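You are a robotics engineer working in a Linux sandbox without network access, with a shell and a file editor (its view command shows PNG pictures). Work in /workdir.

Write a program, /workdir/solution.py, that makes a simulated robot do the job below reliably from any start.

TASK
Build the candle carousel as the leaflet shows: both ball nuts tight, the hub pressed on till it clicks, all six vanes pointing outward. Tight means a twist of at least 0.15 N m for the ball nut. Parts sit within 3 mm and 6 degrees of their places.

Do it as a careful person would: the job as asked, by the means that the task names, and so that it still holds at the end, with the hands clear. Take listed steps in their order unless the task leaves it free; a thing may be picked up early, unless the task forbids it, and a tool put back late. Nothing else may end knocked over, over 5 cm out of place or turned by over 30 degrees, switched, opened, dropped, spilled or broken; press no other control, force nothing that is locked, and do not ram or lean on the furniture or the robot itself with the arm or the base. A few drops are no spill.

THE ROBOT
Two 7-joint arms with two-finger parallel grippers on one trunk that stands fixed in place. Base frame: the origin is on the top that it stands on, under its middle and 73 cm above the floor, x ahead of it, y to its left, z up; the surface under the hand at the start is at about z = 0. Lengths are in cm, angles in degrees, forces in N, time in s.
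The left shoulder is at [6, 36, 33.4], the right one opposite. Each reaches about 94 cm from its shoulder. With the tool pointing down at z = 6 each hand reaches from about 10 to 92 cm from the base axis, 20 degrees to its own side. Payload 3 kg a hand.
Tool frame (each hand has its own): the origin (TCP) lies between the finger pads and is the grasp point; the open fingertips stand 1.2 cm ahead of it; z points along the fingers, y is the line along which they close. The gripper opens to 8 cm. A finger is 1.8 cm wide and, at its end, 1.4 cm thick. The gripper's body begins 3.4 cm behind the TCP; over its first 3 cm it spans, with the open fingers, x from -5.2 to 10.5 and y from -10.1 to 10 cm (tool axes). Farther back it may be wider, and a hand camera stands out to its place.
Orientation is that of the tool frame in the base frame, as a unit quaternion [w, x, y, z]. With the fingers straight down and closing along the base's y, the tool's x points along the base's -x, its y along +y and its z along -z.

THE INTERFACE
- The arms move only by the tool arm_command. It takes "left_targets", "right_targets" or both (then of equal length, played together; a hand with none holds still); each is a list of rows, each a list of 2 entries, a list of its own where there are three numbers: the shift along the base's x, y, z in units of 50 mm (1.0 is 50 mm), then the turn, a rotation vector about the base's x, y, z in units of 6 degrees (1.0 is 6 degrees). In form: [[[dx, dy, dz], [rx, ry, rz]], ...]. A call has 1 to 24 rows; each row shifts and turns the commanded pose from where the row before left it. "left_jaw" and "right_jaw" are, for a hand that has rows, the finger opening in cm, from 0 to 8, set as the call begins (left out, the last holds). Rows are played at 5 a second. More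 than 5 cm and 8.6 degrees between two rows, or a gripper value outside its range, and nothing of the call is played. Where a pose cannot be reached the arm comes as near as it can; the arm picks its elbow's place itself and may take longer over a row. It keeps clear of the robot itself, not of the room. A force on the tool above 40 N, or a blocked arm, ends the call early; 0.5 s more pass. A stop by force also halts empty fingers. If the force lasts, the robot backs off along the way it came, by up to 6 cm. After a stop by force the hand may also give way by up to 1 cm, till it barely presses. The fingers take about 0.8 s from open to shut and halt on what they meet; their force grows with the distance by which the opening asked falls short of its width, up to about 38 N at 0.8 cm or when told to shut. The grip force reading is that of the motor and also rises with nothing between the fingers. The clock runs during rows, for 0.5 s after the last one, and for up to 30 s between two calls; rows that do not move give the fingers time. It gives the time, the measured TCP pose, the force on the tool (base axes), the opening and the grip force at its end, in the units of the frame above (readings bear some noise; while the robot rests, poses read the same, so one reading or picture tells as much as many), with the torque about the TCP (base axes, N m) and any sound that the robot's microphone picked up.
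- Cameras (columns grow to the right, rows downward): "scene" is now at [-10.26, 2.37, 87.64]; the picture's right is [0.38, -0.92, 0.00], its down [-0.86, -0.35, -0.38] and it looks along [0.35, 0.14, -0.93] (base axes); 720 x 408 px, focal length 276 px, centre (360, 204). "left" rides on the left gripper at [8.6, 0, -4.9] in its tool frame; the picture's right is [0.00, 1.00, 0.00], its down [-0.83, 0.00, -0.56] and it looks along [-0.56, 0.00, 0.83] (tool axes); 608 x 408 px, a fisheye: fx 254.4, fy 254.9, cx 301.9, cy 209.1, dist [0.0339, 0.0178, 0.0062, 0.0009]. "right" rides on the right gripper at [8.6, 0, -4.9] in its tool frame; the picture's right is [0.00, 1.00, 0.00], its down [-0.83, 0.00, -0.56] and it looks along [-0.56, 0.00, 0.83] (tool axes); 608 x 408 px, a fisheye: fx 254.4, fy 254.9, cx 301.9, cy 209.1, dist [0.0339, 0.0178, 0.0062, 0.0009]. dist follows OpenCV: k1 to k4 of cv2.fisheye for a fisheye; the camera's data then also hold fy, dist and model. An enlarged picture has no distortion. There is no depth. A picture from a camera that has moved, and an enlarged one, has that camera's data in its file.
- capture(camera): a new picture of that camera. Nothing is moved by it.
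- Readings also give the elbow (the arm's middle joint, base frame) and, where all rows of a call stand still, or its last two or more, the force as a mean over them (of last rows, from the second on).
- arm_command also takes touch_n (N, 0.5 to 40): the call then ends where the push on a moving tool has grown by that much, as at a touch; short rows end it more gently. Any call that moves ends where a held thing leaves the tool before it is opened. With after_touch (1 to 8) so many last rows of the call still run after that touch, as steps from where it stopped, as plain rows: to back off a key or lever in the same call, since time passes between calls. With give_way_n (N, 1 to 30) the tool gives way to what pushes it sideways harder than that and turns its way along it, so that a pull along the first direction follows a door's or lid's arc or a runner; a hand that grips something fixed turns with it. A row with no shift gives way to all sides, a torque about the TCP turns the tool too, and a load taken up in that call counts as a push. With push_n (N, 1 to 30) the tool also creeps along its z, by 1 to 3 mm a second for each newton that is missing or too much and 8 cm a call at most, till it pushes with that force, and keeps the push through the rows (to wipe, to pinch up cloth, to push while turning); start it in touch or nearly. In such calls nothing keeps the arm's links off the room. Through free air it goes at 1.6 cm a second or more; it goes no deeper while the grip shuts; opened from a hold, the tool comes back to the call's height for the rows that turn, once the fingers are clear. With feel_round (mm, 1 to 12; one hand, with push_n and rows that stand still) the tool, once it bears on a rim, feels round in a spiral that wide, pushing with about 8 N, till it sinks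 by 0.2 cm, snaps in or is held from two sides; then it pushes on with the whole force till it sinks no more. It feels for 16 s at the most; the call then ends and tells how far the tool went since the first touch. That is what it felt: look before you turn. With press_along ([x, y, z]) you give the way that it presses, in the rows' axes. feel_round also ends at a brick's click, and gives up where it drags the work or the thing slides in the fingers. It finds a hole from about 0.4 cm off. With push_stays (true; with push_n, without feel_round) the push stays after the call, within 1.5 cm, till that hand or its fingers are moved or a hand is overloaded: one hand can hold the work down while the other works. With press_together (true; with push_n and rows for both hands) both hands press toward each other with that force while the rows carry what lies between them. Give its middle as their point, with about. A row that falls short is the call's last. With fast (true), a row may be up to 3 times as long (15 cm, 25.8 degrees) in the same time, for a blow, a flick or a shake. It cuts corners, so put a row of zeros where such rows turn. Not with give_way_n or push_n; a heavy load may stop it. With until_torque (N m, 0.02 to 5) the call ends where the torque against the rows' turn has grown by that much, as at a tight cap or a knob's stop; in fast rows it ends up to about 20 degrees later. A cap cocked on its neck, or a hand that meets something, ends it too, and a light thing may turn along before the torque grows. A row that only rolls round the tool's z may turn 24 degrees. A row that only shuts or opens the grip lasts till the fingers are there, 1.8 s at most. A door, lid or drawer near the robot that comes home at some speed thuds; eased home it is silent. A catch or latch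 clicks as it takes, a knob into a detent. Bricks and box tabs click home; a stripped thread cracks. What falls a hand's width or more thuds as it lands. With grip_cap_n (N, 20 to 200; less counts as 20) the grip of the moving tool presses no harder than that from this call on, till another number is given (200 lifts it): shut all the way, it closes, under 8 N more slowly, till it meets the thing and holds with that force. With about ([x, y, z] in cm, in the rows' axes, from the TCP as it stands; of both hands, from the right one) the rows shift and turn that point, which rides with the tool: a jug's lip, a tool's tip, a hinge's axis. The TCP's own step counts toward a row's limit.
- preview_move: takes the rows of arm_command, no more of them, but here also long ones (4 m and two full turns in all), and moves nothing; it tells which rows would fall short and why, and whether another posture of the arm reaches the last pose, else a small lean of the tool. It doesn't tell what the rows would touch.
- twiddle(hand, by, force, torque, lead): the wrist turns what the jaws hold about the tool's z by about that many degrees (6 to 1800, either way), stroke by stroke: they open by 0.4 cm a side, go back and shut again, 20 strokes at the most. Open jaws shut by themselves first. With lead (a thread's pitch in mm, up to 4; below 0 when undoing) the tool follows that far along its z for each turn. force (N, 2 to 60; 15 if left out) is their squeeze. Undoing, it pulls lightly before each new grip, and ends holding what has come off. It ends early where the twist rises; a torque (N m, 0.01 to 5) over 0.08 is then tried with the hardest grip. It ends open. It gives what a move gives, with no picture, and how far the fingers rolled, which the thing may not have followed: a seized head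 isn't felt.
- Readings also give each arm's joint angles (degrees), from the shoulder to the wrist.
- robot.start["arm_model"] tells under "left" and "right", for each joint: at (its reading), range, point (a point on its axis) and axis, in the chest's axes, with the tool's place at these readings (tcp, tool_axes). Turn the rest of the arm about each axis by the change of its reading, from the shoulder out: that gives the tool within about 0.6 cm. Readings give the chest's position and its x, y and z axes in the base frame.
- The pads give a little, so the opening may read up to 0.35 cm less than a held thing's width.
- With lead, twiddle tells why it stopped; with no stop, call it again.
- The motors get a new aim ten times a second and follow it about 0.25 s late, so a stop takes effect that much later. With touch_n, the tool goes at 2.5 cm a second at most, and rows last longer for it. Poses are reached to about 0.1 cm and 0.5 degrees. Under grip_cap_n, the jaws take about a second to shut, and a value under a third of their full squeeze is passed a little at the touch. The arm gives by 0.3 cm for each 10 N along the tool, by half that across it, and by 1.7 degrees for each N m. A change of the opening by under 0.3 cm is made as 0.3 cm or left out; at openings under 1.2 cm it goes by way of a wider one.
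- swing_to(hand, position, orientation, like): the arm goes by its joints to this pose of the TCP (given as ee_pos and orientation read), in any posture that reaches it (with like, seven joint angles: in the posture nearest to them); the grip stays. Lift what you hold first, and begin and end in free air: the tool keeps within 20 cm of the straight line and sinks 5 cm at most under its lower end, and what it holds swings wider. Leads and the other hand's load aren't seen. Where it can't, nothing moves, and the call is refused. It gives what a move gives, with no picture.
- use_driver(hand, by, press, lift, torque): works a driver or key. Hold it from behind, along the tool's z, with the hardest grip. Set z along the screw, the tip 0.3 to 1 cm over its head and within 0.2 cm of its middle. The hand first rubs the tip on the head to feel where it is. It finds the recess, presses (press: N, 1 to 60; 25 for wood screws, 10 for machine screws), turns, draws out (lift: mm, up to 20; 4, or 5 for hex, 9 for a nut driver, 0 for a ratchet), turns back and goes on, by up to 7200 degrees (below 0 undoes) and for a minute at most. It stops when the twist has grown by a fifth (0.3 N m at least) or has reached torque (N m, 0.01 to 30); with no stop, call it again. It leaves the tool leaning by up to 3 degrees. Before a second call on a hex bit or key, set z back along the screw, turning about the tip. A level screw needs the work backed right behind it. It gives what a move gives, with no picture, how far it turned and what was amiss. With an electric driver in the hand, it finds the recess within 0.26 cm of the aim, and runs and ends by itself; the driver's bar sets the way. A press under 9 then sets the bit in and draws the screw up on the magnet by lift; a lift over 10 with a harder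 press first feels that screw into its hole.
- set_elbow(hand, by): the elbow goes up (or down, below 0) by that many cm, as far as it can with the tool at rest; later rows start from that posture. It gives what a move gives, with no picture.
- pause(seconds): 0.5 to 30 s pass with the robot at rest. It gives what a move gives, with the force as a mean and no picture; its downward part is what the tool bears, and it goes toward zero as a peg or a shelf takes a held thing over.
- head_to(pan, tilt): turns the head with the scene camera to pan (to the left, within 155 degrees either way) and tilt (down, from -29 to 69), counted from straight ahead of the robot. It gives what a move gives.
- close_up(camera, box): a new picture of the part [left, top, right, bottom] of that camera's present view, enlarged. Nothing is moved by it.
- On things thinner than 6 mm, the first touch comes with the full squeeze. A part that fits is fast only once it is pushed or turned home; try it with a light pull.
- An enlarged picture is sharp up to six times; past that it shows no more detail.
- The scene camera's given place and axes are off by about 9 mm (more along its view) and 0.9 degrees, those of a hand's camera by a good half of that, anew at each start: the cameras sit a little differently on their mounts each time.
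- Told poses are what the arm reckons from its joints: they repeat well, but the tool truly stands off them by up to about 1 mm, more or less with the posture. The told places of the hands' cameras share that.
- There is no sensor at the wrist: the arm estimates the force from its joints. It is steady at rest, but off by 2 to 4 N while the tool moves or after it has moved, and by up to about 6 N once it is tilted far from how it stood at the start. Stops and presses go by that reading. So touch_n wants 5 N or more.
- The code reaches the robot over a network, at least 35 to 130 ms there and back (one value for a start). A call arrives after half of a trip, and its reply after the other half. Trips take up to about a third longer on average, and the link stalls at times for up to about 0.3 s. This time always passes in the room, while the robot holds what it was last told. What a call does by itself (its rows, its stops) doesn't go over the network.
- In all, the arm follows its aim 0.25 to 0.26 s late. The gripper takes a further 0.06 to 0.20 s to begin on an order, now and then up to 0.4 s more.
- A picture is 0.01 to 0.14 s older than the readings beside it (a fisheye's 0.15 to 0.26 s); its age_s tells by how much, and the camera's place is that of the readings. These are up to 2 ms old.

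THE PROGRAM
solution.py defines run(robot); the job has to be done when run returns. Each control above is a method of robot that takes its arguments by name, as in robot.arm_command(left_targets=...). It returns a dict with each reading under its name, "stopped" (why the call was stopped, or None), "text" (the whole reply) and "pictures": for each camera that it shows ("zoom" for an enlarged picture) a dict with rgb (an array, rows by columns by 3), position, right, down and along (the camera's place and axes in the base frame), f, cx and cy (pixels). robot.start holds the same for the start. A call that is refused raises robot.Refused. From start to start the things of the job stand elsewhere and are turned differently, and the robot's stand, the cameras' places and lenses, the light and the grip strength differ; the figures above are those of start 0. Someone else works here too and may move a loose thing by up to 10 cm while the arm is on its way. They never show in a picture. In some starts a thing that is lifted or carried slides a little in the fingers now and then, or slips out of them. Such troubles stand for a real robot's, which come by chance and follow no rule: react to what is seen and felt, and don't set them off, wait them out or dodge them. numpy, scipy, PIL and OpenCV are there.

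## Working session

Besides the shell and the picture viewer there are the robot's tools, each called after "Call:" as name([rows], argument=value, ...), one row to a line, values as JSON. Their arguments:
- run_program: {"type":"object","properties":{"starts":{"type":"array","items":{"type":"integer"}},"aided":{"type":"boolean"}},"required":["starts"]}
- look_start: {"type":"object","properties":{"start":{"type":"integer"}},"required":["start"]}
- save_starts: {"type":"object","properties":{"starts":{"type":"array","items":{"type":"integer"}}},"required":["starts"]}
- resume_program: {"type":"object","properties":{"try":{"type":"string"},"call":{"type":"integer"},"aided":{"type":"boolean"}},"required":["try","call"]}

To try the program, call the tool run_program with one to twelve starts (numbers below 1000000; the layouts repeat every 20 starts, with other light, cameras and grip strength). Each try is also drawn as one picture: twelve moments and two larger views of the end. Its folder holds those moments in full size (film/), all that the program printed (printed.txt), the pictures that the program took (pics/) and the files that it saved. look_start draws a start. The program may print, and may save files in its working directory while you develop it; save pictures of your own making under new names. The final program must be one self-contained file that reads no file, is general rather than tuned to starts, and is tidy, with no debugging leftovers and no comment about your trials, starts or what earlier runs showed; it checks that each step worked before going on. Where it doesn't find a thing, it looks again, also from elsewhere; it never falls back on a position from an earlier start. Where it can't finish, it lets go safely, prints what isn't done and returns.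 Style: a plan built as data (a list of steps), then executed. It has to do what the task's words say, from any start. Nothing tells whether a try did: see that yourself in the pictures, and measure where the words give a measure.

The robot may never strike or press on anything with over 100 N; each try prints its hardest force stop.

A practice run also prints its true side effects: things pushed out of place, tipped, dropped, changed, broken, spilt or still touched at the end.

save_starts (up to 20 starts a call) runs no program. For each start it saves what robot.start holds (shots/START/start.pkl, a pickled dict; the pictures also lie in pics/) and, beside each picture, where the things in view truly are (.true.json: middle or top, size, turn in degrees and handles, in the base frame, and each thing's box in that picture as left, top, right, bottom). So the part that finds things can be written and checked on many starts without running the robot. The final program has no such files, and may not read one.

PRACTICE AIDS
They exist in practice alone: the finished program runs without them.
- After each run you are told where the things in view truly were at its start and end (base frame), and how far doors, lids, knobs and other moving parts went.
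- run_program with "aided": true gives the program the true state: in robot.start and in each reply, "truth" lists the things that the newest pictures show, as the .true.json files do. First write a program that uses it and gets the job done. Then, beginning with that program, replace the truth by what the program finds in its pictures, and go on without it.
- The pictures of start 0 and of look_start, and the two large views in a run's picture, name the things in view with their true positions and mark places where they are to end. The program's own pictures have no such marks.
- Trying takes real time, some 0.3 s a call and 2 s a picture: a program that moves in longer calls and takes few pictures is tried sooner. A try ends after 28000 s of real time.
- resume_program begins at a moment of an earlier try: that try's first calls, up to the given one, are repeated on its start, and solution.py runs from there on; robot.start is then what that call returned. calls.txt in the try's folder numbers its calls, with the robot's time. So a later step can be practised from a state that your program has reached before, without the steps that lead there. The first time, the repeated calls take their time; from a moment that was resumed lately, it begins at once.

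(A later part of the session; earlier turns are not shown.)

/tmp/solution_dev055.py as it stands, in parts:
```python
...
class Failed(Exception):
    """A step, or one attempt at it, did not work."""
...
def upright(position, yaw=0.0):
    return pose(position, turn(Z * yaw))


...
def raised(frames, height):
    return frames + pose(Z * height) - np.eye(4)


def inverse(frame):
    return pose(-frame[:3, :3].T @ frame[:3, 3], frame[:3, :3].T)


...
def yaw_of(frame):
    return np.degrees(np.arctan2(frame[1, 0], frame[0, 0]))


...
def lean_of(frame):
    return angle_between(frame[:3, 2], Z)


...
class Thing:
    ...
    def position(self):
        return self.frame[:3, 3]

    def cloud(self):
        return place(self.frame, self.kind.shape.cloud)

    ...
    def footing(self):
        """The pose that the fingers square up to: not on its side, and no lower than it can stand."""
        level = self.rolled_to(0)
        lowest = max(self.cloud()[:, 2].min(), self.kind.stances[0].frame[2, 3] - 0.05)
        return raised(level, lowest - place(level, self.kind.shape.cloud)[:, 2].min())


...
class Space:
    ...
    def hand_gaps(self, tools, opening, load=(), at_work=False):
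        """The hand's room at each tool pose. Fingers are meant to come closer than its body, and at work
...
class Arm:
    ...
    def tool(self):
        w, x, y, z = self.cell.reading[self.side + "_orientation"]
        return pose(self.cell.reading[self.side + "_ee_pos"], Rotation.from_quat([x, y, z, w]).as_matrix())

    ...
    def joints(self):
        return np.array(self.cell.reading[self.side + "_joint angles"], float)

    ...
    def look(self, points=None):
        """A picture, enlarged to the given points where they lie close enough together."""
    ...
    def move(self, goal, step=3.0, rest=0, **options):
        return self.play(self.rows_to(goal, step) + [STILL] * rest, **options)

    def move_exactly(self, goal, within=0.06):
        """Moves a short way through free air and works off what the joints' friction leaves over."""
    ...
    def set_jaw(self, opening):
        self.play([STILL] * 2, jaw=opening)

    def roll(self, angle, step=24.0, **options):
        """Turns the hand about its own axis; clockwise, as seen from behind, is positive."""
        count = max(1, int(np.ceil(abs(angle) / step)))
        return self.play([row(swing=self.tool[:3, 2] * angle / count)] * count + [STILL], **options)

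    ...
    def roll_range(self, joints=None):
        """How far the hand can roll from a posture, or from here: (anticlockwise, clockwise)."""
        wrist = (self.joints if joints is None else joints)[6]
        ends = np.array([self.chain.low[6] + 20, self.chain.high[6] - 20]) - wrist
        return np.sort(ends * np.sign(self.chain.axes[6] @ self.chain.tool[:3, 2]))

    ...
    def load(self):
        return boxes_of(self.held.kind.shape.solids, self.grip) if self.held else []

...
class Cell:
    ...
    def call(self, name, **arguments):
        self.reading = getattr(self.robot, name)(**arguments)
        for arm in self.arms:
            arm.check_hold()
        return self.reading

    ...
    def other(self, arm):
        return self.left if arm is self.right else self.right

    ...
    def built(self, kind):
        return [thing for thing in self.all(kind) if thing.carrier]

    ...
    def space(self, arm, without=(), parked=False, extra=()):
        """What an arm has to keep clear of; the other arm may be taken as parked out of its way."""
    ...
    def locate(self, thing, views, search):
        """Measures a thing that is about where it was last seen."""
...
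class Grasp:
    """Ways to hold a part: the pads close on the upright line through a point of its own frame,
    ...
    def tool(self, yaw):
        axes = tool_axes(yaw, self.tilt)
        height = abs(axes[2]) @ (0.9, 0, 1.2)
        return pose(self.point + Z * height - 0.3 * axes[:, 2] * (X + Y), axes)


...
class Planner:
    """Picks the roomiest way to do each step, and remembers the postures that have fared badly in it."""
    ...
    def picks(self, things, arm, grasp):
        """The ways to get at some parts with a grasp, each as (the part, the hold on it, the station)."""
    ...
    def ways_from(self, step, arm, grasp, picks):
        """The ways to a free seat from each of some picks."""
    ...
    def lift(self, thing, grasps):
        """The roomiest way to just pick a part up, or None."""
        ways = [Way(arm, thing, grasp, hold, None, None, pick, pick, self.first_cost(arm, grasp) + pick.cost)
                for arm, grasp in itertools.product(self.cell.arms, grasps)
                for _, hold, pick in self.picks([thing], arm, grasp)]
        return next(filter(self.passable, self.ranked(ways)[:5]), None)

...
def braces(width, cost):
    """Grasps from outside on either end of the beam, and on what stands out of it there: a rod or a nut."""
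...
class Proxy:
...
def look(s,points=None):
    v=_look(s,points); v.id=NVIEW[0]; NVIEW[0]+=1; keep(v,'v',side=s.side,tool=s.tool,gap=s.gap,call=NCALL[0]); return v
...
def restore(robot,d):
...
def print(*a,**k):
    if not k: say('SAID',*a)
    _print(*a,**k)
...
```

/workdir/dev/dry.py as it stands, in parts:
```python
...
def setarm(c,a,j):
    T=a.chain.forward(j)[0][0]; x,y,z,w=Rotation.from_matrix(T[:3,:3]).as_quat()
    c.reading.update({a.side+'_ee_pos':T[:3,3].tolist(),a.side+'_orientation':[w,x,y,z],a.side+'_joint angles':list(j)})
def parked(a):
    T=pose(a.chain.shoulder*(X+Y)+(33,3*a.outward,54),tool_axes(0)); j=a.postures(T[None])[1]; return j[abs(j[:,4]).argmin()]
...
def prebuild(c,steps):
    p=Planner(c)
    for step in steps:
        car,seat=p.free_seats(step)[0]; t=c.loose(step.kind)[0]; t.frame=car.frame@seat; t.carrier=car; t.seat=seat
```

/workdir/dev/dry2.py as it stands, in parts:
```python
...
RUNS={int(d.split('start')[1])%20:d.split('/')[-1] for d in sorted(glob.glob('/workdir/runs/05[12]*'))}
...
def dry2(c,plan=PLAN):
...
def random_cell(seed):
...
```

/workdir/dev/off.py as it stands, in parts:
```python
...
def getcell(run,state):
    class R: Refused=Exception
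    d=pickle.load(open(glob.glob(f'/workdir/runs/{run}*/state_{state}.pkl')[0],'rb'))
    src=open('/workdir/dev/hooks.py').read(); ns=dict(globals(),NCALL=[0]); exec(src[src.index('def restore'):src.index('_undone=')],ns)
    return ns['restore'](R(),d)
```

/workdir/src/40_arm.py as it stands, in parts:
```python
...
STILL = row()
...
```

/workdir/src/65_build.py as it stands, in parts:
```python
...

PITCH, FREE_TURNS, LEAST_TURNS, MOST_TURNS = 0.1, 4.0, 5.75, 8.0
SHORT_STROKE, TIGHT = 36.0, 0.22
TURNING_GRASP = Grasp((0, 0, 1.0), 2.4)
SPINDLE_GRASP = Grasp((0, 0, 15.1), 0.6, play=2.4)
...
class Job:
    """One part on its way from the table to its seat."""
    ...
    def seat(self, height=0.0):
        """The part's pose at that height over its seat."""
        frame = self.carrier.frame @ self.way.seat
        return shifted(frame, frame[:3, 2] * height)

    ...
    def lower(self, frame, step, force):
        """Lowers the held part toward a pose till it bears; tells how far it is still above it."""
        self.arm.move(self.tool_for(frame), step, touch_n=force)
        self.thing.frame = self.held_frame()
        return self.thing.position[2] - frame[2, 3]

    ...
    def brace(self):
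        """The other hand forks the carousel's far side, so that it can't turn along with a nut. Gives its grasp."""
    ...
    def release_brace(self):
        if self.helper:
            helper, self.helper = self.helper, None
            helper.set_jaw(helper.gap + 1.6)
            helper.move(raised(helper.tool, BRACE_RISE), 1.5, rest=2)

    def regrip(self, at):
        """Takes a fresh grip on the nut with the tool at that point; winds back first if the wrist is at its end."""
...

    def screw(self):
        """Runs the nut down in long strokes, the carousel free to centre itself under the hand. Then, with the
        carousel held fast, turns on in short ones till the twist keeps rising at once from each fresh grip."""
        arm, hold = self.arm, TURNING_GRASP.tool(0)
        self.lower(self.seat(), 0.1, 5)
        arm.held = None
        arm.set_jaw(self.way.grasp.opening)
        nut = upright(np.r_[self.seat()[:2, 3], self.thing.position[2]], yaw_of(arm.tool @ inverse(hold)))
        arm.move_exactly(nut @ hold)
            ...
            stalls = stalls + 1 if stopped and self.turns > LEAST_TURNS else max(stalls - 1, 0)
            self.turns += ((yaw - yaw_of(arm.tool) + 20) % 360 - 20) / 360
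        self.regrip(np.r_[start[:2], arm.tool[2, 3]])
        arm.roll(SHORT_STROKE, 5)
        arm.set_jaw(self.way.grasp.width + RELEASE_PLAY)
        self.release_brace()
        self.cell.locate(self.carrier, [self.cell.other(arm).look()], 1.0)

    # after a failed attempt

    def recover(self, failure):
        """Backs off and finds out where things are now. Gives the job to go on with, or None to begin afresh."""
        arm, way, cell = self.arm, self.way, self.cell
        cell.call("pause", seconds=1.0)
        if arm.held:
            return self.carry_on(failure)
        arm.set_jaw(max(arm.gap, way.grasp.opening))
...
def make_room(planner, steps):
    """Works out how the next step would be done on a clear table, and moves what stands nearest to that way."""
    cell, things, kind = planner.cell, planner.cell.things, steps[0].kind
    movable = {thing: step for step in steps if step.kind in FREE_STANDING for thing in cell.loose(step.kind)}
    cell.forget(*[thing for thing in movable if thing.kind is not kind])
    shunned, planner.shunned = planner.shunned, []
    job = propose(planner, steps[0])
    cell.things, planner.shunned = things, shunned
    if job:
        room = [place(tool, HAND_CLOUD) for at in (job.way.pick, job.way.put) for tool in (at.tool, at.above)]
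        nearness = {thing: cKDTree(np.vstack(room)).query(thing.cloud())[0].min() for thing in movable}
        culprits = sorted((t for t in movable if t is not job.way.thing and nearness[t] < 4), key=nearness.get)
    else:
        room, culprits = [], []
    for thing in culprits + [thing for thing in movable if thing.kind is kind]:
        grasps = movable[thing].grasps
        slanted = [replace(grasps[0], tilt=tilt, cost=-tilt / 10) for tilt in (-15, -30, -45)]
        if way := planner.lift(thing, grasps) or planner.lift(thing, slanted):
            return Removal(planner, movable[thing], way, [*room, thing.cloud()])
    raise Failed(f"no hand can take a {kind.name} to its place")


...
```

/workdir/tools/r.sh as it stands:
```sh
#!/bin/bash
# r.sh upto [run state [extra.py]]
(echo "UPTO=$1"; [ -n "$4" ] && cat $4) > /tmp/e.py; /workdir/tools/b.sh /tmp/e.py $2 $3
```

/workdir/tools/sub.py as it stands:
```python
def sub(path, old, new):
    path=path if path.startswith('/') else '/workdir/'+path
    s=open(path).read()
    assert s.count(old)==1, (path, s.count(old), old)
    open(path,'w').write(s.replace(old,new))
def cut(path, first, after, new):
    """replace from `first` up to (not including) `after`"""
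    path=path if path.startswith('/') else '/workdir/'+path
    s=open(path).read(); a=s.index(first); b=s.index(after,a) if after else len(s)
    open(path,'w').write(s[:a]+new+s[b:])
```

```bash
cd /workdir && cp -r src backup/src_058 && python3 - <<'E'
import re
p='/workdir/src/65_build.py'; s=open(p).read()
s=s.replace('''PITCH, FREE_TURNS, LEAST_TURNS, MOST_TURNS = 0.1, 4.0, 5.75, 8.0
SHORT_STROKE, TIGHT = 36.0, 0.22
''','''PITCH, FREE_TURNS, FULL_TURNS, MOST_STROKES = 0.1, 4.0, 6.4, 14
PROOF_TORQUES, PROOF_PLAY = (0.25, 0.25, 0.22, 0.22, 0.19, 0.17), 30
''')
a=s.index('    def screw(self):'); b=s.index('    # after a failed attempt')
s=s[:a]+'''    def hold_fast(self, grasp):
        if self.helper.gap > grasp.width + 0.3:
            self.helper.set_jaw(0)
        if abs(self.helper.gap - grasp.width) > 0.3:
            raise Failed("the other hand missed the carousel")

    def run_down(self, start, lowest, grasp):
        """Turns the nut in long strokes: at first with the carousel free to centre itself under the hand, then with
        it held fast. The last stroke goes a little past the thread's end, where the pads slip like a clutch."""
        arm = self.arm
        for _ in range(MOST_STROKES):
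            if self.turns > FULL_TURNS - 0.05:
                return
            self.regrip(np.r_[start[:2], max(start[2] - self.turns * PITCH + 0.05, lowest)])
            yaw, stroke = yaw_of(arm.tool), min(arm.roll_range()[1], (FULL_TURNS - self.turns) * 360)
            if self.turns >= FREE_TURNS:
                self.hold_fast(grasp)
                arm.roll(stroke, 12)
            elif not arm.move(raised(arm.tool, -PITCH)):
                arm.roll(stroke)
            self.turns += ((yaw - yaw_of(arm.tool) + 20) % 360 - 20) / 360

    def tighten(self, at):
        """Turns on till the nut, gripped afresh, takes more than the twist wanted without giving way."""
        for torque in PROOF_TORQUES:
            self.regrip(at)
            reply = self.cell.call("twiddle", hand=self.arm.side, by=180, force=38, torque=torque, lead=PITCH * 10)
            self.turns += reply["fingers rolled"] / 360
            if "twist" in (reply["stopped"] or "") and reply["fingers rolled"] < PROOF_PLAY:
                print(f"a {self.name} holds {torque} N m after {self.turns:.2f} turns")
                return
        self.turns = FREE_TURNS
        raise Failed(f"the {self.name} does not get tight")

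    def screw(self):
        arm, hold = self.arm, TURNING_GRASP.tool(0)
        self.lower(self.seat(), 0.1, 5)
        arm.held = None
        arm.set_jaw(self.way.grasp.opening)
        nut = upright(np.r_[self.seat()[:2, 3], self.thing.position[2]], yaw_of(arm.tool @ inverse(hold)))
        arm.move_exactly(nut @ hold)
        grasp = self.brace()
        start, lowest = arm.tool[:3, 3] + Z * self.turns * PITCH, max(self.seat()[2, 3], NUT_LEVEL) + hold[2, 3]
        self.run_down(start, lowest, grasp)
        self.hold_fast(grasp)
        self.tighten(np.r_[start[:2], arm.tool[2, 3]])
        self.release_brace()
        self.cell.locate(self.carrier, [self.cell.other(arm).look()], 1.0)

'''+s[b:]
open(p,'w').write(s)
E
cat > /tmp/nt.py <<'E'
def run(robot):
    robot=Proxy(robot); now=robot.start
    cell=restore(robot,pickle.loads(zlib.decompress(base64.b64decode(STATE)))); cell.reading=now
    p=Planner(cell); arm=cell.right; foot=cell.all(FOOT)[0]
    way=Way(arm,cell.built(NUT)[0],SCREW_NUT.grasps[0],np.eye(4),foot,cell.built(NUT)[0].seat,None,None,0)
    job=Job(p,SCREW_NUT,way); job.helper=cell.left; job.turns=5.97; g=SCREW_NUT.braces[0][0]
    start=arm.tool[:3,3]+Z*job.turns*PITCH
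    job.run_down(start,arm.tool[2,3],g); _print(job.turns,arm.tool[:3,3],arm.joints[6]); job.hold_fast(g)
    job.tighten(np.r_[start[:2],arm.tool[2,3]]); _print(arm.gap,arm.joints[6],cell.reading['t'])
    job.release_brace()
E
tools/r.sh 19 055_start139 11 /tmp/nt.py; grep -h "heard" runs/05[125]*/log.txt | sed 's/.*heard/heard/' | cut -c1-50 | sed 's/[0-9.]*//g' | sort | uniq -c | sort -rn | head -8
cat > /tmp/q20.py <<'E'
import sys
seeds=[int(a) for a in sys.argv[1:]]; sys.argv[1:]=[]
exec(open('/workdir/dev/dry2.py').read())
for seed in seeds:
    c=random_cell(seed); prebuild(c,PLAN[:9])
    for a in c.arms: setarm(c,a,parked(a))
    f=c.all(FOOT)[0]; b=c.all(BEAM)[0]; print(seed,'foot',f.position,round(yaw_of(f.frame)),'beam',b.position,round(yaw_of(b.frame)),'leaf',c.all(LEAFLET)[0].position,[t.position[:2].round().tolist() for t in c.all(VANE)])
    p=Planner(c)
    for a in c.arms:
        for g in SET_BEAM.grasps:
            pk=p.picks([b],a,g)
            if pk: print('  ',a.side,g.point[0],g.tilt,g.yaws,'picks',len(pk),'ways',len(p.ways_from(SET_BEAM,a,g,pk)),flush=True)
E
(timeout 300 python3 /tmp/q20.py 64 76 94 > /tmp/q20.txt 2>&1 &)
python3 - <<'E'
import glob,pickle,numpy as np
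seen={}
for d in sorted(glob.glob('/workdir/runs/05[12]*')):
    s=pickle.load(open(d+'/state_0.pkl','rb')); n=int(d.split('start')[1])%20
    for k,f,_ in s['things']:
        if k=='beam': seen[n]=(*f[:2,3].round().tolist(),round(np.degrees(np.arctan2(f[1,0],f[0,0]))),*[g[:2,3].round().tolist() for kk,g,_ in s['things'] if kk in('leaflet',)])
print(seen)
E
```

```text
/workdir/runs/055_start139/state_11.pkl call 526
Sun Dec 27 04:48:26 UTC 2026
     35 heard: snap'] 
      1 heard: thud'] 
{0: (42.0, 44.0, 97, [53.0, 24.0]), 1: (43.0, 36.0, 110, [52.0, 3.0]), 3: (42.0, 30.0, 98, [52.0, 3.0]), 4: (43.0, 31.0, 74, [54.0, 11.0]), 5: (46.0, 25.0, 89, [53.0, 1.0]), 8: (43.0, 40.0, 83, [53.0, 23.0]), 10: (44.0, 30.0, 109, [53.0, 9.0]), 14: (42.0, 44.0, 87, [52.0, 16.0]), 16: (44.0, 25.0, 78, [52.0, 6.0]), 17: (45.0, 37.0, 72, [51.0, 5.0]), 18: (42.0, 45.0, 105, [53.0, 19.0]), 19: (49.0, 36.0, 79, [52.0, 4.0]), 2: (47.0, 23.0, 103, [52.0, 6.0]), 6: (42.0, 42.0, 93, [52.0, 20.0]), 7: (44.0, 44.0, 87, [52.0, 22.0]), 9: (44.0, 37.0, 101, [52.0, 13.0]), 11: (42.0, 48.0, 103, [52.0, 14.0]), 12: (46.0, 42.0, 95, [51.0, 16.0]), 13: (43.0, 39.0, 81, [53.0, 11.0]), 15: (43.0, 34.0, 88, [51.0, 7.0])}
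```

Call:
resume_program(try="055_start139", call=517)

```text
start 139: the program ran to its end; ended at 785 s after 7 calls; force stops 0; side effects: none; picture: runs/059_start139/film.png
truly, at the start (base frame, cm): carousel foot middle [36.8, 5.1, 7.4], turned -99.0 degrees; tall tealight middle [19.6, -8.5, 1.0], turned -94.0 degrees; tall tealight middle [25.3, -16.5, 1.0], turned -79.0 degrees; tall tealight middle [25.5, -23.7, 1.0], turned -117.0 degrees; tall tealight middle [16.4, -21.9, 1.0], turned -52.0 degrees; turntable with spindle middle [42.5, -13.0, 9.3], turned -90.0 degrees; turned tree middle [39.0, -22.7, 3.5], turned -90.0 degrees; turned pillar middle [20.2, -2.6, 5.3], turned -99.0 degrees; turned tree middle [39.0, -28.3, 3.5], turned -90.0 degrees; turned pillar middle [32.1, -13.3, 5.3], turned -122.0 degrees; cross beam middle [48.9, 35.9, 1.7], turned -101.0 degrees; wooden vane middle [24.5, 39.9, 1.9], turned -90.0 degrees; wooden vane middle [29.7, 39.9, 1.9], turned -90.0 degrees; wooden vane middle [34.9, 39.9, 1.9], turned -90.0 degrees; wooden vane middle [24.5, 25.9, 1.9], turned -90.0 degrees; wooden vane middle [29.7, 25.9, 1.9], turned -90.0 degrees
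truly, at the end (base frame, cm): carousel foot middle [36.8, 5.0, 7.4], turned -99.0 degrees; tall tealight middle [29.9, 1.7, 2.2], turned -44.0 degrees; tall tealight middle [42.2, -0.3, 2.2], turned -73.0 degrees; tall tealight middle [43.6, 8.3, 2.2], turned -51.0 degrees; tall tealight middle [31.3, 10.3, 2.2], turned 43.0 degrees; turntable with spindle middle [36.8, 5.0, 9.5], turned 79.0 degrees; turned tree middle [34.0, 5.5, 5.7], turned -176.0 degrees; turned pillar middle [35.6, -2.7, 7.3], turned -145.0 degrees; turned tree middle [39.6, 4.5, 5.7], turned -56.0 degrees; turned pillar middle [38.1, 12.7, 7.3], turned -69.0 degrees; cross beam middle [36.8, 4.9, 13.0], turned 81.0 degrees; wooden vane middle [24.5, 39.9, 1.9], turned -90.0 degrees; wooden vane middle [29.7, 39.9, 1.9], turned -90.0 degrees; wooden vane middle [34.9, 39.9, 1.9], turned -90.0 degrees; wooden vane middle [24.5, 25.9, 1.9], turned -90.0 degrees; wooden vane middle [29.7, 25.9, 1.9], turned -90.0 degrees
6.399390217792992 [35.55 -2.78 15.67] 9.4
a ball nut holds 0.25 N m after 6.40 turns
3.77 10.4 781.9
```

```bash
cat /tmp/q20.txt; cut -c1-170 /workdir/runs/059*/log.txt
```

```text
64 foot [33.31  3.1   0.  ] -92 beam [41.52 32.56  0.  ] 110 leaf [52.61  8.9   0.11] [[30.0, 44.0], [25.0, 44.0], [30.0, 30.0], [35.0, 44.0], [25.0, 30.0], [35.0, 30.0]]
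76 foot [29.7  16.56  0.  ] 87 beam [41.49 45.05  0.  ] 109 leaf [52.14 14.26  0.17] [[25.0, 54.0], [30.0, 54.0], [30.0, 40.0], [24.0, 40.0], [35.0, 54.0], [35.0, 40.0]]
94 foot [29.84 15.91  0.  ] 73 beam [45.39 33.33  0.  ] 106 leaf [52.66 23.93  0.08] [[30.0, 54.0], [30.0, 40.0], [24.0, 54.0], [24.0, 40.0], [35.0, 54.0], [35.0, 40.0]]
  #527 arm_c r 2 {'right_jaw': 0.0} t 764.5 [35.59 -2.77 15.7 ] F [-1.5 -0.3  0.1] g 2.41   
  #528 arm_c r 14  t 767.9 [35.55 -2.78 15.67] F [-4.1  1.   1.3] g 2.37   
  #529 arm_c r 2 {'right_jaw': 3.2} t 769.0 [35.56 -2.79 15.66] F [-0.6  1.2  0.9] g 3.18   
  #530 arm_c r 2 {'right_jaw': 0.0} t 770.2 [35.55 -2.79 15.66] F [-1.3  1.2  1.4] g 2.37   
  #531 twidd r 0 {'by': 180, 'force': 38, 'torque': 0.25, 'lead': 1.0} t 781.9 [35.56 -2.77 15.66] F [-1.2 -1.1 -0.4] g 3.77 t at the wrist rose to the torque asked for  
SAID a ball nut holds 0.25 N m after 6.40 turns
  #532 arm_c l 2 {'left_jaw': 4.34} t 783.0 [38.2  13.25 13.61] F [-1.8  1.4  0.8] g 4.37   
  #533 arm_c l 5  t 784.5 [38.2  13.26 18.14] F [-0.7  1.1 -0.2] g 4.37   
```

```bash
cd /workdir && cat > /tmp/q21.py <<'E'
import sys
sys.argv[1:]=[]
exec(open('/workdir/dev/dry2.py').read())
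rows=[]
for n in range(20):
    c=getcell(RUNS[n],0); b=c.all(BEAM)[0]; L=c.all(LEAFLET)[0]
    dv=min(cKDTree(v.cloud()[:,:2]).query(b.cloud()[:,:2])[0].min() for v in c.all(VANE))
    dl=cKDTree(L.cloud()[:,:2]).query(b.cloud()[:,:2])[0].min()
    rows.append((n,round(b.position[2],1),round(lean_of(b.frame)),round(dv,1),round(dl,1),round((b.position-L.position)[1])))
print(rows)
for seed in (64,76,94):
    c=random_cell(seed); b=c.all(BEAM)[0]; L=c.all(LEAFLET)[0]
    dv=min(cKDTree(v.cloud()[:,:2]).query(b.cloud()[:,:2])[0].min() for v in c.all(VANE))
    dl=cKDTree(L.cloud()[:,:2]).query(b.cloud()[:,:2])[0].min()
    print(seed,round(dv,1),round(dl,1),round((b.position-L.position)[1]))
    prebuild(c,PLAN[:9])
    for a in c.arms: setarm(c,a,parked(a))
    sp=c.space(c.left,[b],parked=True)
    for tilt in (0,-20,-40,20,40):
        print('  tilt',tilt,[[round(float(sp.hand_gaps((b.footing()@Grasp((x,0,0.25),2.8,tilt).tool(yaw))[None],4.2,at_work=True)[0]),1) for x in (-8,-6,-4.2,0,4.2,6,8)] for yaw in (0,180)])
E
python3 /tmp/q21.py
```

```text
[(0, np.float64(-0.0), 3, np.float64(4.1), np.float64(7.6), 20), (1, np.float64(0.4), 5, np.float64(3.4), np.float64(6.0), 33), (2, np.float64(0.7), 6, np.float64(7.9), np.float64(2.5), 17), (3, np.float64(0.0), 3, np.float64(3.3), np.float64(6.8), 28), (4, np.float64(0.5), 8, np.float64(2.9), np.float64(9.0), 21), (5, np.float64(0.8), 6, np.float64(7.9), np.float64(4.8), 24), (6, np.float64(-0.3), 2, np.float64(4.2), np.float64(7.6), 22), (7, np.float64(-0.1), 3, np.float64(5.5), np.float64(6.2), 22), (8, np.float64(-0.1), 4, np.float64(4.2), np.float64(8.8), 18), (9, np.float64(0.7), 7, np.float64(6.1), np.float64(3.4), 25), (10, np.float64(0.5), 8, np.float64(3.0), np.float64(4.6), 21), (11, np.float64(0.1), 0, np.float64(3.4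), np.float64(7.5), 34), (12, np.float64(1.0), 4, np.float64(8.2), np.float64(3.1), 27), (13, np.float64(-0.1), 2, np.float64(4.0), np.float64(8.7), 28), (14, np.float64(-0.3), 1, np.float64(4.4), np.float64(9.1), 28), (15, np.float64(-0.3), 3, np.float64(5.2), np.float64(6.7), 26), (16, np.float64(0.6), 10, np.float64(5.5), np.float64(4.5), 19), (17, np.float64(0.4), 7, np.float64(4.9), np.float64(7.8), 32), (18, np.float64(0.0), 2, np.float64(3.4), np.float64(7.4), 26), (19, np.float64(1.1), 1, np.float64(10.0), np.float64(5.7), 32)]
64 1.3 6.5 24
  tilt 0 [[0.6, 0.1, 0.3, 1.3, 0.3, 0.3, 0.1], [0.6, 0.1, 0.3, 1.3, 0.3, 0.3, 0.1]]
  tilt -20 [[0.6, 0.1, 0.3, 1.5, 0.2, 0.1, 0.0], [0.1, 0.1, 0.3, 0.9, 0.4, 0.1, 0.0]]
  tilt -40 [[-0.1, -0.1, -0.1, 0.2, -0.1, -0.0, -0.1], [-0.4, -0.2, -0.3, -0.1, -0.2, 0.1, 0.0]]
  tilt 20 [[0.1, 0.1, 0.3, 0.9, 0.4, 0.1, 0.0], [0.6, 0.1, 0.3, 1.2, 0.2, 0.1, 0.0]]
  tilt 40 [[-1.3, -1.3, -1.3, -1.3, -1.3, -1.3, -1.3], [-1.3, -1.3, -1.3, -1.3, -1.3, -1.3, -1.3]]
76 1.9 6.0 31
  tilt 0 [[0.1, -0.0, 0.3, 1.3, 0.4, 0.2, 0.0], [0.1, -0.0, 0.3, 1.3, 0.4, 0.2, 0.0]]
  tilt -20 [[0.1, -0.1, 0.3, 0.7, 0.3, 0.1, 0.0], [0.1, -0.1, 0.3, 0.9, 0.3, 0.2, 0.0]]
  tilt -40 [[-0.1, -0.1, 0.2, -0.3, -0.1, -0.2, -1.1], [-0.7, -0.3, -0.1, -0.1, 0.3, -0.3, -0.3]]
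  tilt 20 [[0.1, -0.1, 0.3, 0.9, 0.3, 0.2, 0.0], [0.1, -0.1, 0.3, 0.7, 0.3, 0.1, 0.0]]
  tilt 40 [[-1.3, -1.3, -1.3, -1.3, -1.3, -1.3, -1.3], [-1.3, -1.3, -1.3, -1.3, -1.3, -1.3, -1.3]]
94 6.4 3.4 9
  tilt 0 [[-1.6, -1.1, -0.8, -0.3, -0.0, -0.0, 0.0], [-1.6, -1.1, -0.8, -0.3, -0.0, -0.0, 0.0]]
  tilt -20 [[-1.1, -0.9, -0.6, 0.1, -0.1, -0.0, -0.0], [-1.6, -1.4, -1.1, -0.6, -0.2, -0.0, -0.0]]
  tilt -40 [[-1.1, -1.0, -0.6, -0.1, -0.1, -0.2, -0.0], [-1.9, -1.7, -1.6, -1.1, -0.7, -0.4, -0.2]]
  tilt 20 [[-1.6, -1.4, -1.1, -0.6, -0.2, -0.0, -0.0], [-1.1, -0.9, -0.6, 0.1, -0.1, -0.0, -0.0]]
  tilt 40 [[-1.9, -1.7, -1.6, -1.3, -1.3, -1.3, -1.3], [-1.3, -1.3, -1.3, -1.3, -1.3, -1.3, -1.3]]
```

```bash
cd /workdir && python3 - <<'E'
import sys; sys.path.insert(0,'tools')
from sub import sub
sub('src/65_build.py','''        slanted = [replace(grasps[0], tilt=tilt, cost=-tilt / 10) for tilt in (-15, -30, -45)]
        if way := planner.lift(thing, grasps) or planner.lift(thing, slanted):''','''        middle = (0, 0, grasps[0].point[2])
        makeshifts = [replace(grasps[0], point=middle, tilt=tilt, cost=-tilt / 10) for tilt in (0, -15, -30, -45)]
        if way := planner.lift(thing, grasps) or planner.lift(thing, makeshifts):''')
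E
cat > /tmp/q22.py <<'E'
import sys
seed=int(sys.argv[1]); sys.argv[1:]=[]
exec(open('/workdir/dev/dry2.py').read())
c=random_cell(seed)
if seed==54:
    print([(t.kind.name[:3],*t.position[:2].round(1).tolist()) for t in c.things if t.kind.name not in('vane',)]); sys.exit()
prebuild(c,PLAN[:9])
for a in c.arms: setarm(c,a,parked(a))
print(seed,dry2(c,PLAN[:10]))
E
(timeout 100 python3 /tmp/q22.py 64 & timeout 100 python3 /tmp/q22.py 76; wait; python3 /tmp/q22.py 54)
cat src/*.py > solution.py; python3 -m py_compile solution.py; awk 'length>120' solution.py; python3 -m pyflakes solution.py 2>&1 | head; grep -n "SHORT_STROKE\|LEAST_TURNS\|MOST_TURNS\|TIGHT" solution.py; python3 - <<'E'
import re,ast
s=open('/workdir/solution.py').read(); t=ast.parse(s)
names=[n.name for n in ast.walk(t) if isinstance(n,(ast.FunctionDef,ast.ClassDef))]+[x.id for n in t.body if isinstance(n,ast.Assign) for x in ast.walk(n.targets[0]) if isinstance(x,ast.Name)]
print([n for n in set(names) if len(re.findall(r'\b'+n+r'\b',s))<2])
E
grep -n "def roll\b" -A4 solution.py; grep -n "\.roll(" solution.py
```

```text
76 [MOVE bea [41. 45.]->[22. -3.]] beL1
64 [MOVE bea [42. 33.]->[ 25. -24.]] beL1
[('foo', 29.3, 14.8), ('lea', 51.9, 19.6), ('tur', 42.7, -2.8), ('tre', 39.4, -18.3), ('tre', 39.2, -12.6), ('bea', 43.0, 44.6), ('hub', 52.3, -13.3), ('pil', 29.1, -4.0), ('pil', 28.2, 0.7), ('bal', 42.9, -21.7), ('bal', 30.6, -21.3), ('tea', 21.0, -18.6), ('tea', 17.7, 0.1), ('tea', 9.5, -1.1), ('tea', 20.6, -9.2)]
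python3.13: No module named pyflakes
['__post_init__', 'run']
1074:    def roll(self, angle, step=24.0, **options):
1075-        """Turns the hand about its own axis; clockwise, as seen from behind, is positive."""
1076-        count = max(1, int(np.ceil(abs(angle) / step)))
1077-        return self.play([row(swing=self.tool[:3, 2] * angle / count)] * count + [STILL], **options)
1078-
177:        self.sides = np.roll(self.corners, -1, 0) - self.corners
195:        for corner, side, normal, before in zip(self.corners, self.sides, self.normals, np.roll(self.normals, 1, 0)):
2061:        if unwind and arm.roll(arm.roll_range()[0]):
2086:                arm.roll(stroke, 12)
2088:                arm.roll(stroke)
```

```bash
cd /workdir && python3 - <<'E'
import sys; sys.path.insert(0,'tools')
from sub import sub
sub('src/40_arm.py','def roll(self, angle, step=24.0, **options):','def roll(self, angle, step=24.0):')
sub('src/40_arm.py','* count + [STILL], **options)','* count + [STILL])')
sub('src/65_build.py','''    def screw(self):
''','''    def screw(self):
        """Rests the nut on its thread, takes it by its waist and turns it home."""
''')
E
cat src/*.py > solution.py; python3 -m py_compile solution.py; cp -r src backup/src_060; sed -n 2036,2122p solution.py
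```

```text
    def brace(self):
        """The other hand forks the carousel's far side, so that it can't turn along with a nut. Gives its grasp."""
        helper, foot = self.cell.other(self.arm), self.cell.all(FOOT)[0]
        grasp, station = self.planner.brace(self.step, self.way)
        hold = inverse(foot.frame) @ station.tool
        helper.set_jaw(grasp.opening)
        helper.travel(station.joints, station.above)
        self.helper = helper
        close_on(self.cell, helper, foot, lambda: foot.frame @ hold, BRACE_RISE)
        helper.set_jaw(grasp.width + 0.6)
        return grasp

    def release_brace(self):
        if self.helper:
            helper, self.helper = self.helper, None
            helper.set_jaw(helper.gap + 1.6)
            helper.move(raised(helper.tool, BRACE_RISE), 1.5, rest=2)

    def regrip(self, at):
        """Takes a fresh grip on the nut with the tool at that point; winds back first if the wrist is at its end."""
        arm = self.arm
        if arm.gap < self.way.grasp.width + 0.35:
            arm.set_jaw(self.way.grasp.width + RELEASE_PLAY)
        unwind = arm.roll_range()[1] < 70
        if unwind and arm.roll(arm.roll_range()[0]):
            raise Failed("the hand met something")
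        if unwind or norm((arm.tool[:3, 3] - at)[:2]) > 0.15:
            arm.creep(pose(at, arm.tool[:3, :3]))
        arm.set_jaw(0)
        if abs(arm.gap - self.way.grasp.width) > 0.35:
            raise Failed(f"the fingers lost the {self.name}")

    def hold_fast(self, grasp):
        if self.helper.gap > grasp.width + 0.3:
            self.helper.set_jaw(0)
        if abs(self.helper.gap - grasp.width) > 0.3:
            raise Failed("the other hand missed the carousel")

    def run_down(self, start, lowest, grasp):
        """Turns the nut in long strokes: at first with the carousel free to centre itself under the hand, then with
        it held fast. The last stroke goes a little past the thread's end, where the pads slip like a clutch."""
        arm = self.arm
        for _ in range(MOST_STROKES):
            if self.turns > FULL_TURNS - 0.05:
                return
            self.regrip(np.r_[start[:2], max(start[2] - self.turns * PITCH + 0.05, lowest)])
            yaw, stroke = yaw_of(arm.tool), min(arm.roll_range()[1], (FULL_TURNS - self.turns) * 360)
            if self.turns >= FREE_TURNS:
                self.hold_fast(grasp)
                arm.roll(stroke, 12)
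            elif not arm.move(raised(arm.tool, -PITCH)):
                arm.roll(stroke)
            self.turns += ((yaw - yaw_of(arm.tool) + 20) % 360 - 20) / 360

    def tighten(self, at):
        """Turns on till the nut, gripped afresh, takes more than the twist wanted without giving way."""
        for torque in PROOF_TORQUES:
            self.regrip(at)
            reply = self.cell.call("twiddle", hand=self.arm.side, by=180, force=38, torque=torque, lead=PITCH * 10)
            self.turns += reply["fingers rolled"] / 360
            if "twist" in (reply["stopped"] or "") and reply["fingers rolled"] < PROOF_PLAY:
                print(f"a {self.name} holds {torque} N m after {self.turns:.2f} turns")
                return
        self.turns = FREE_TURNS
        raise Failed(f"the {self.name} does not get tight")

    def screw(self):
        """Rests the nut on its thread, takes it by its waist and turns it home."""
        arm, hold = self.arm, TURNING_GRASP.tool(0)
        self.lower(self.seat(), 0.1, 5)
        arm.held = None
        arm.set_jaw(self.way.grasp.opening)
        nut = upright(np.r_[self.seat()[:2, 3], self.thing.position[2]], yaw_of(arm.tool @ inverse(hold)))
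        arm.move_exactly(nut @ hold)
        grasp = self.brace()
        start, lowest = arm.tool[:3, 3] + Z * self.turns * PITCH, max(self.seat()[2, 3], NUT_LEVEL) + hold[2, 3]
        self.run_down(start, lowest, grasp)
        self.hold_fast(grasp)
        self.tighten(np.r_[start[:2], arm.tool[2, 3]])
        self.release_brace()
        self.cell.locate(self.carrier, [self.cell.other(arm).look()], 1.0)

    # after a failed attempt

    def recover(self, failure):
        """Backs off and finds out where things are now. Gives the job to go on with, or None to begin afresh."""
```

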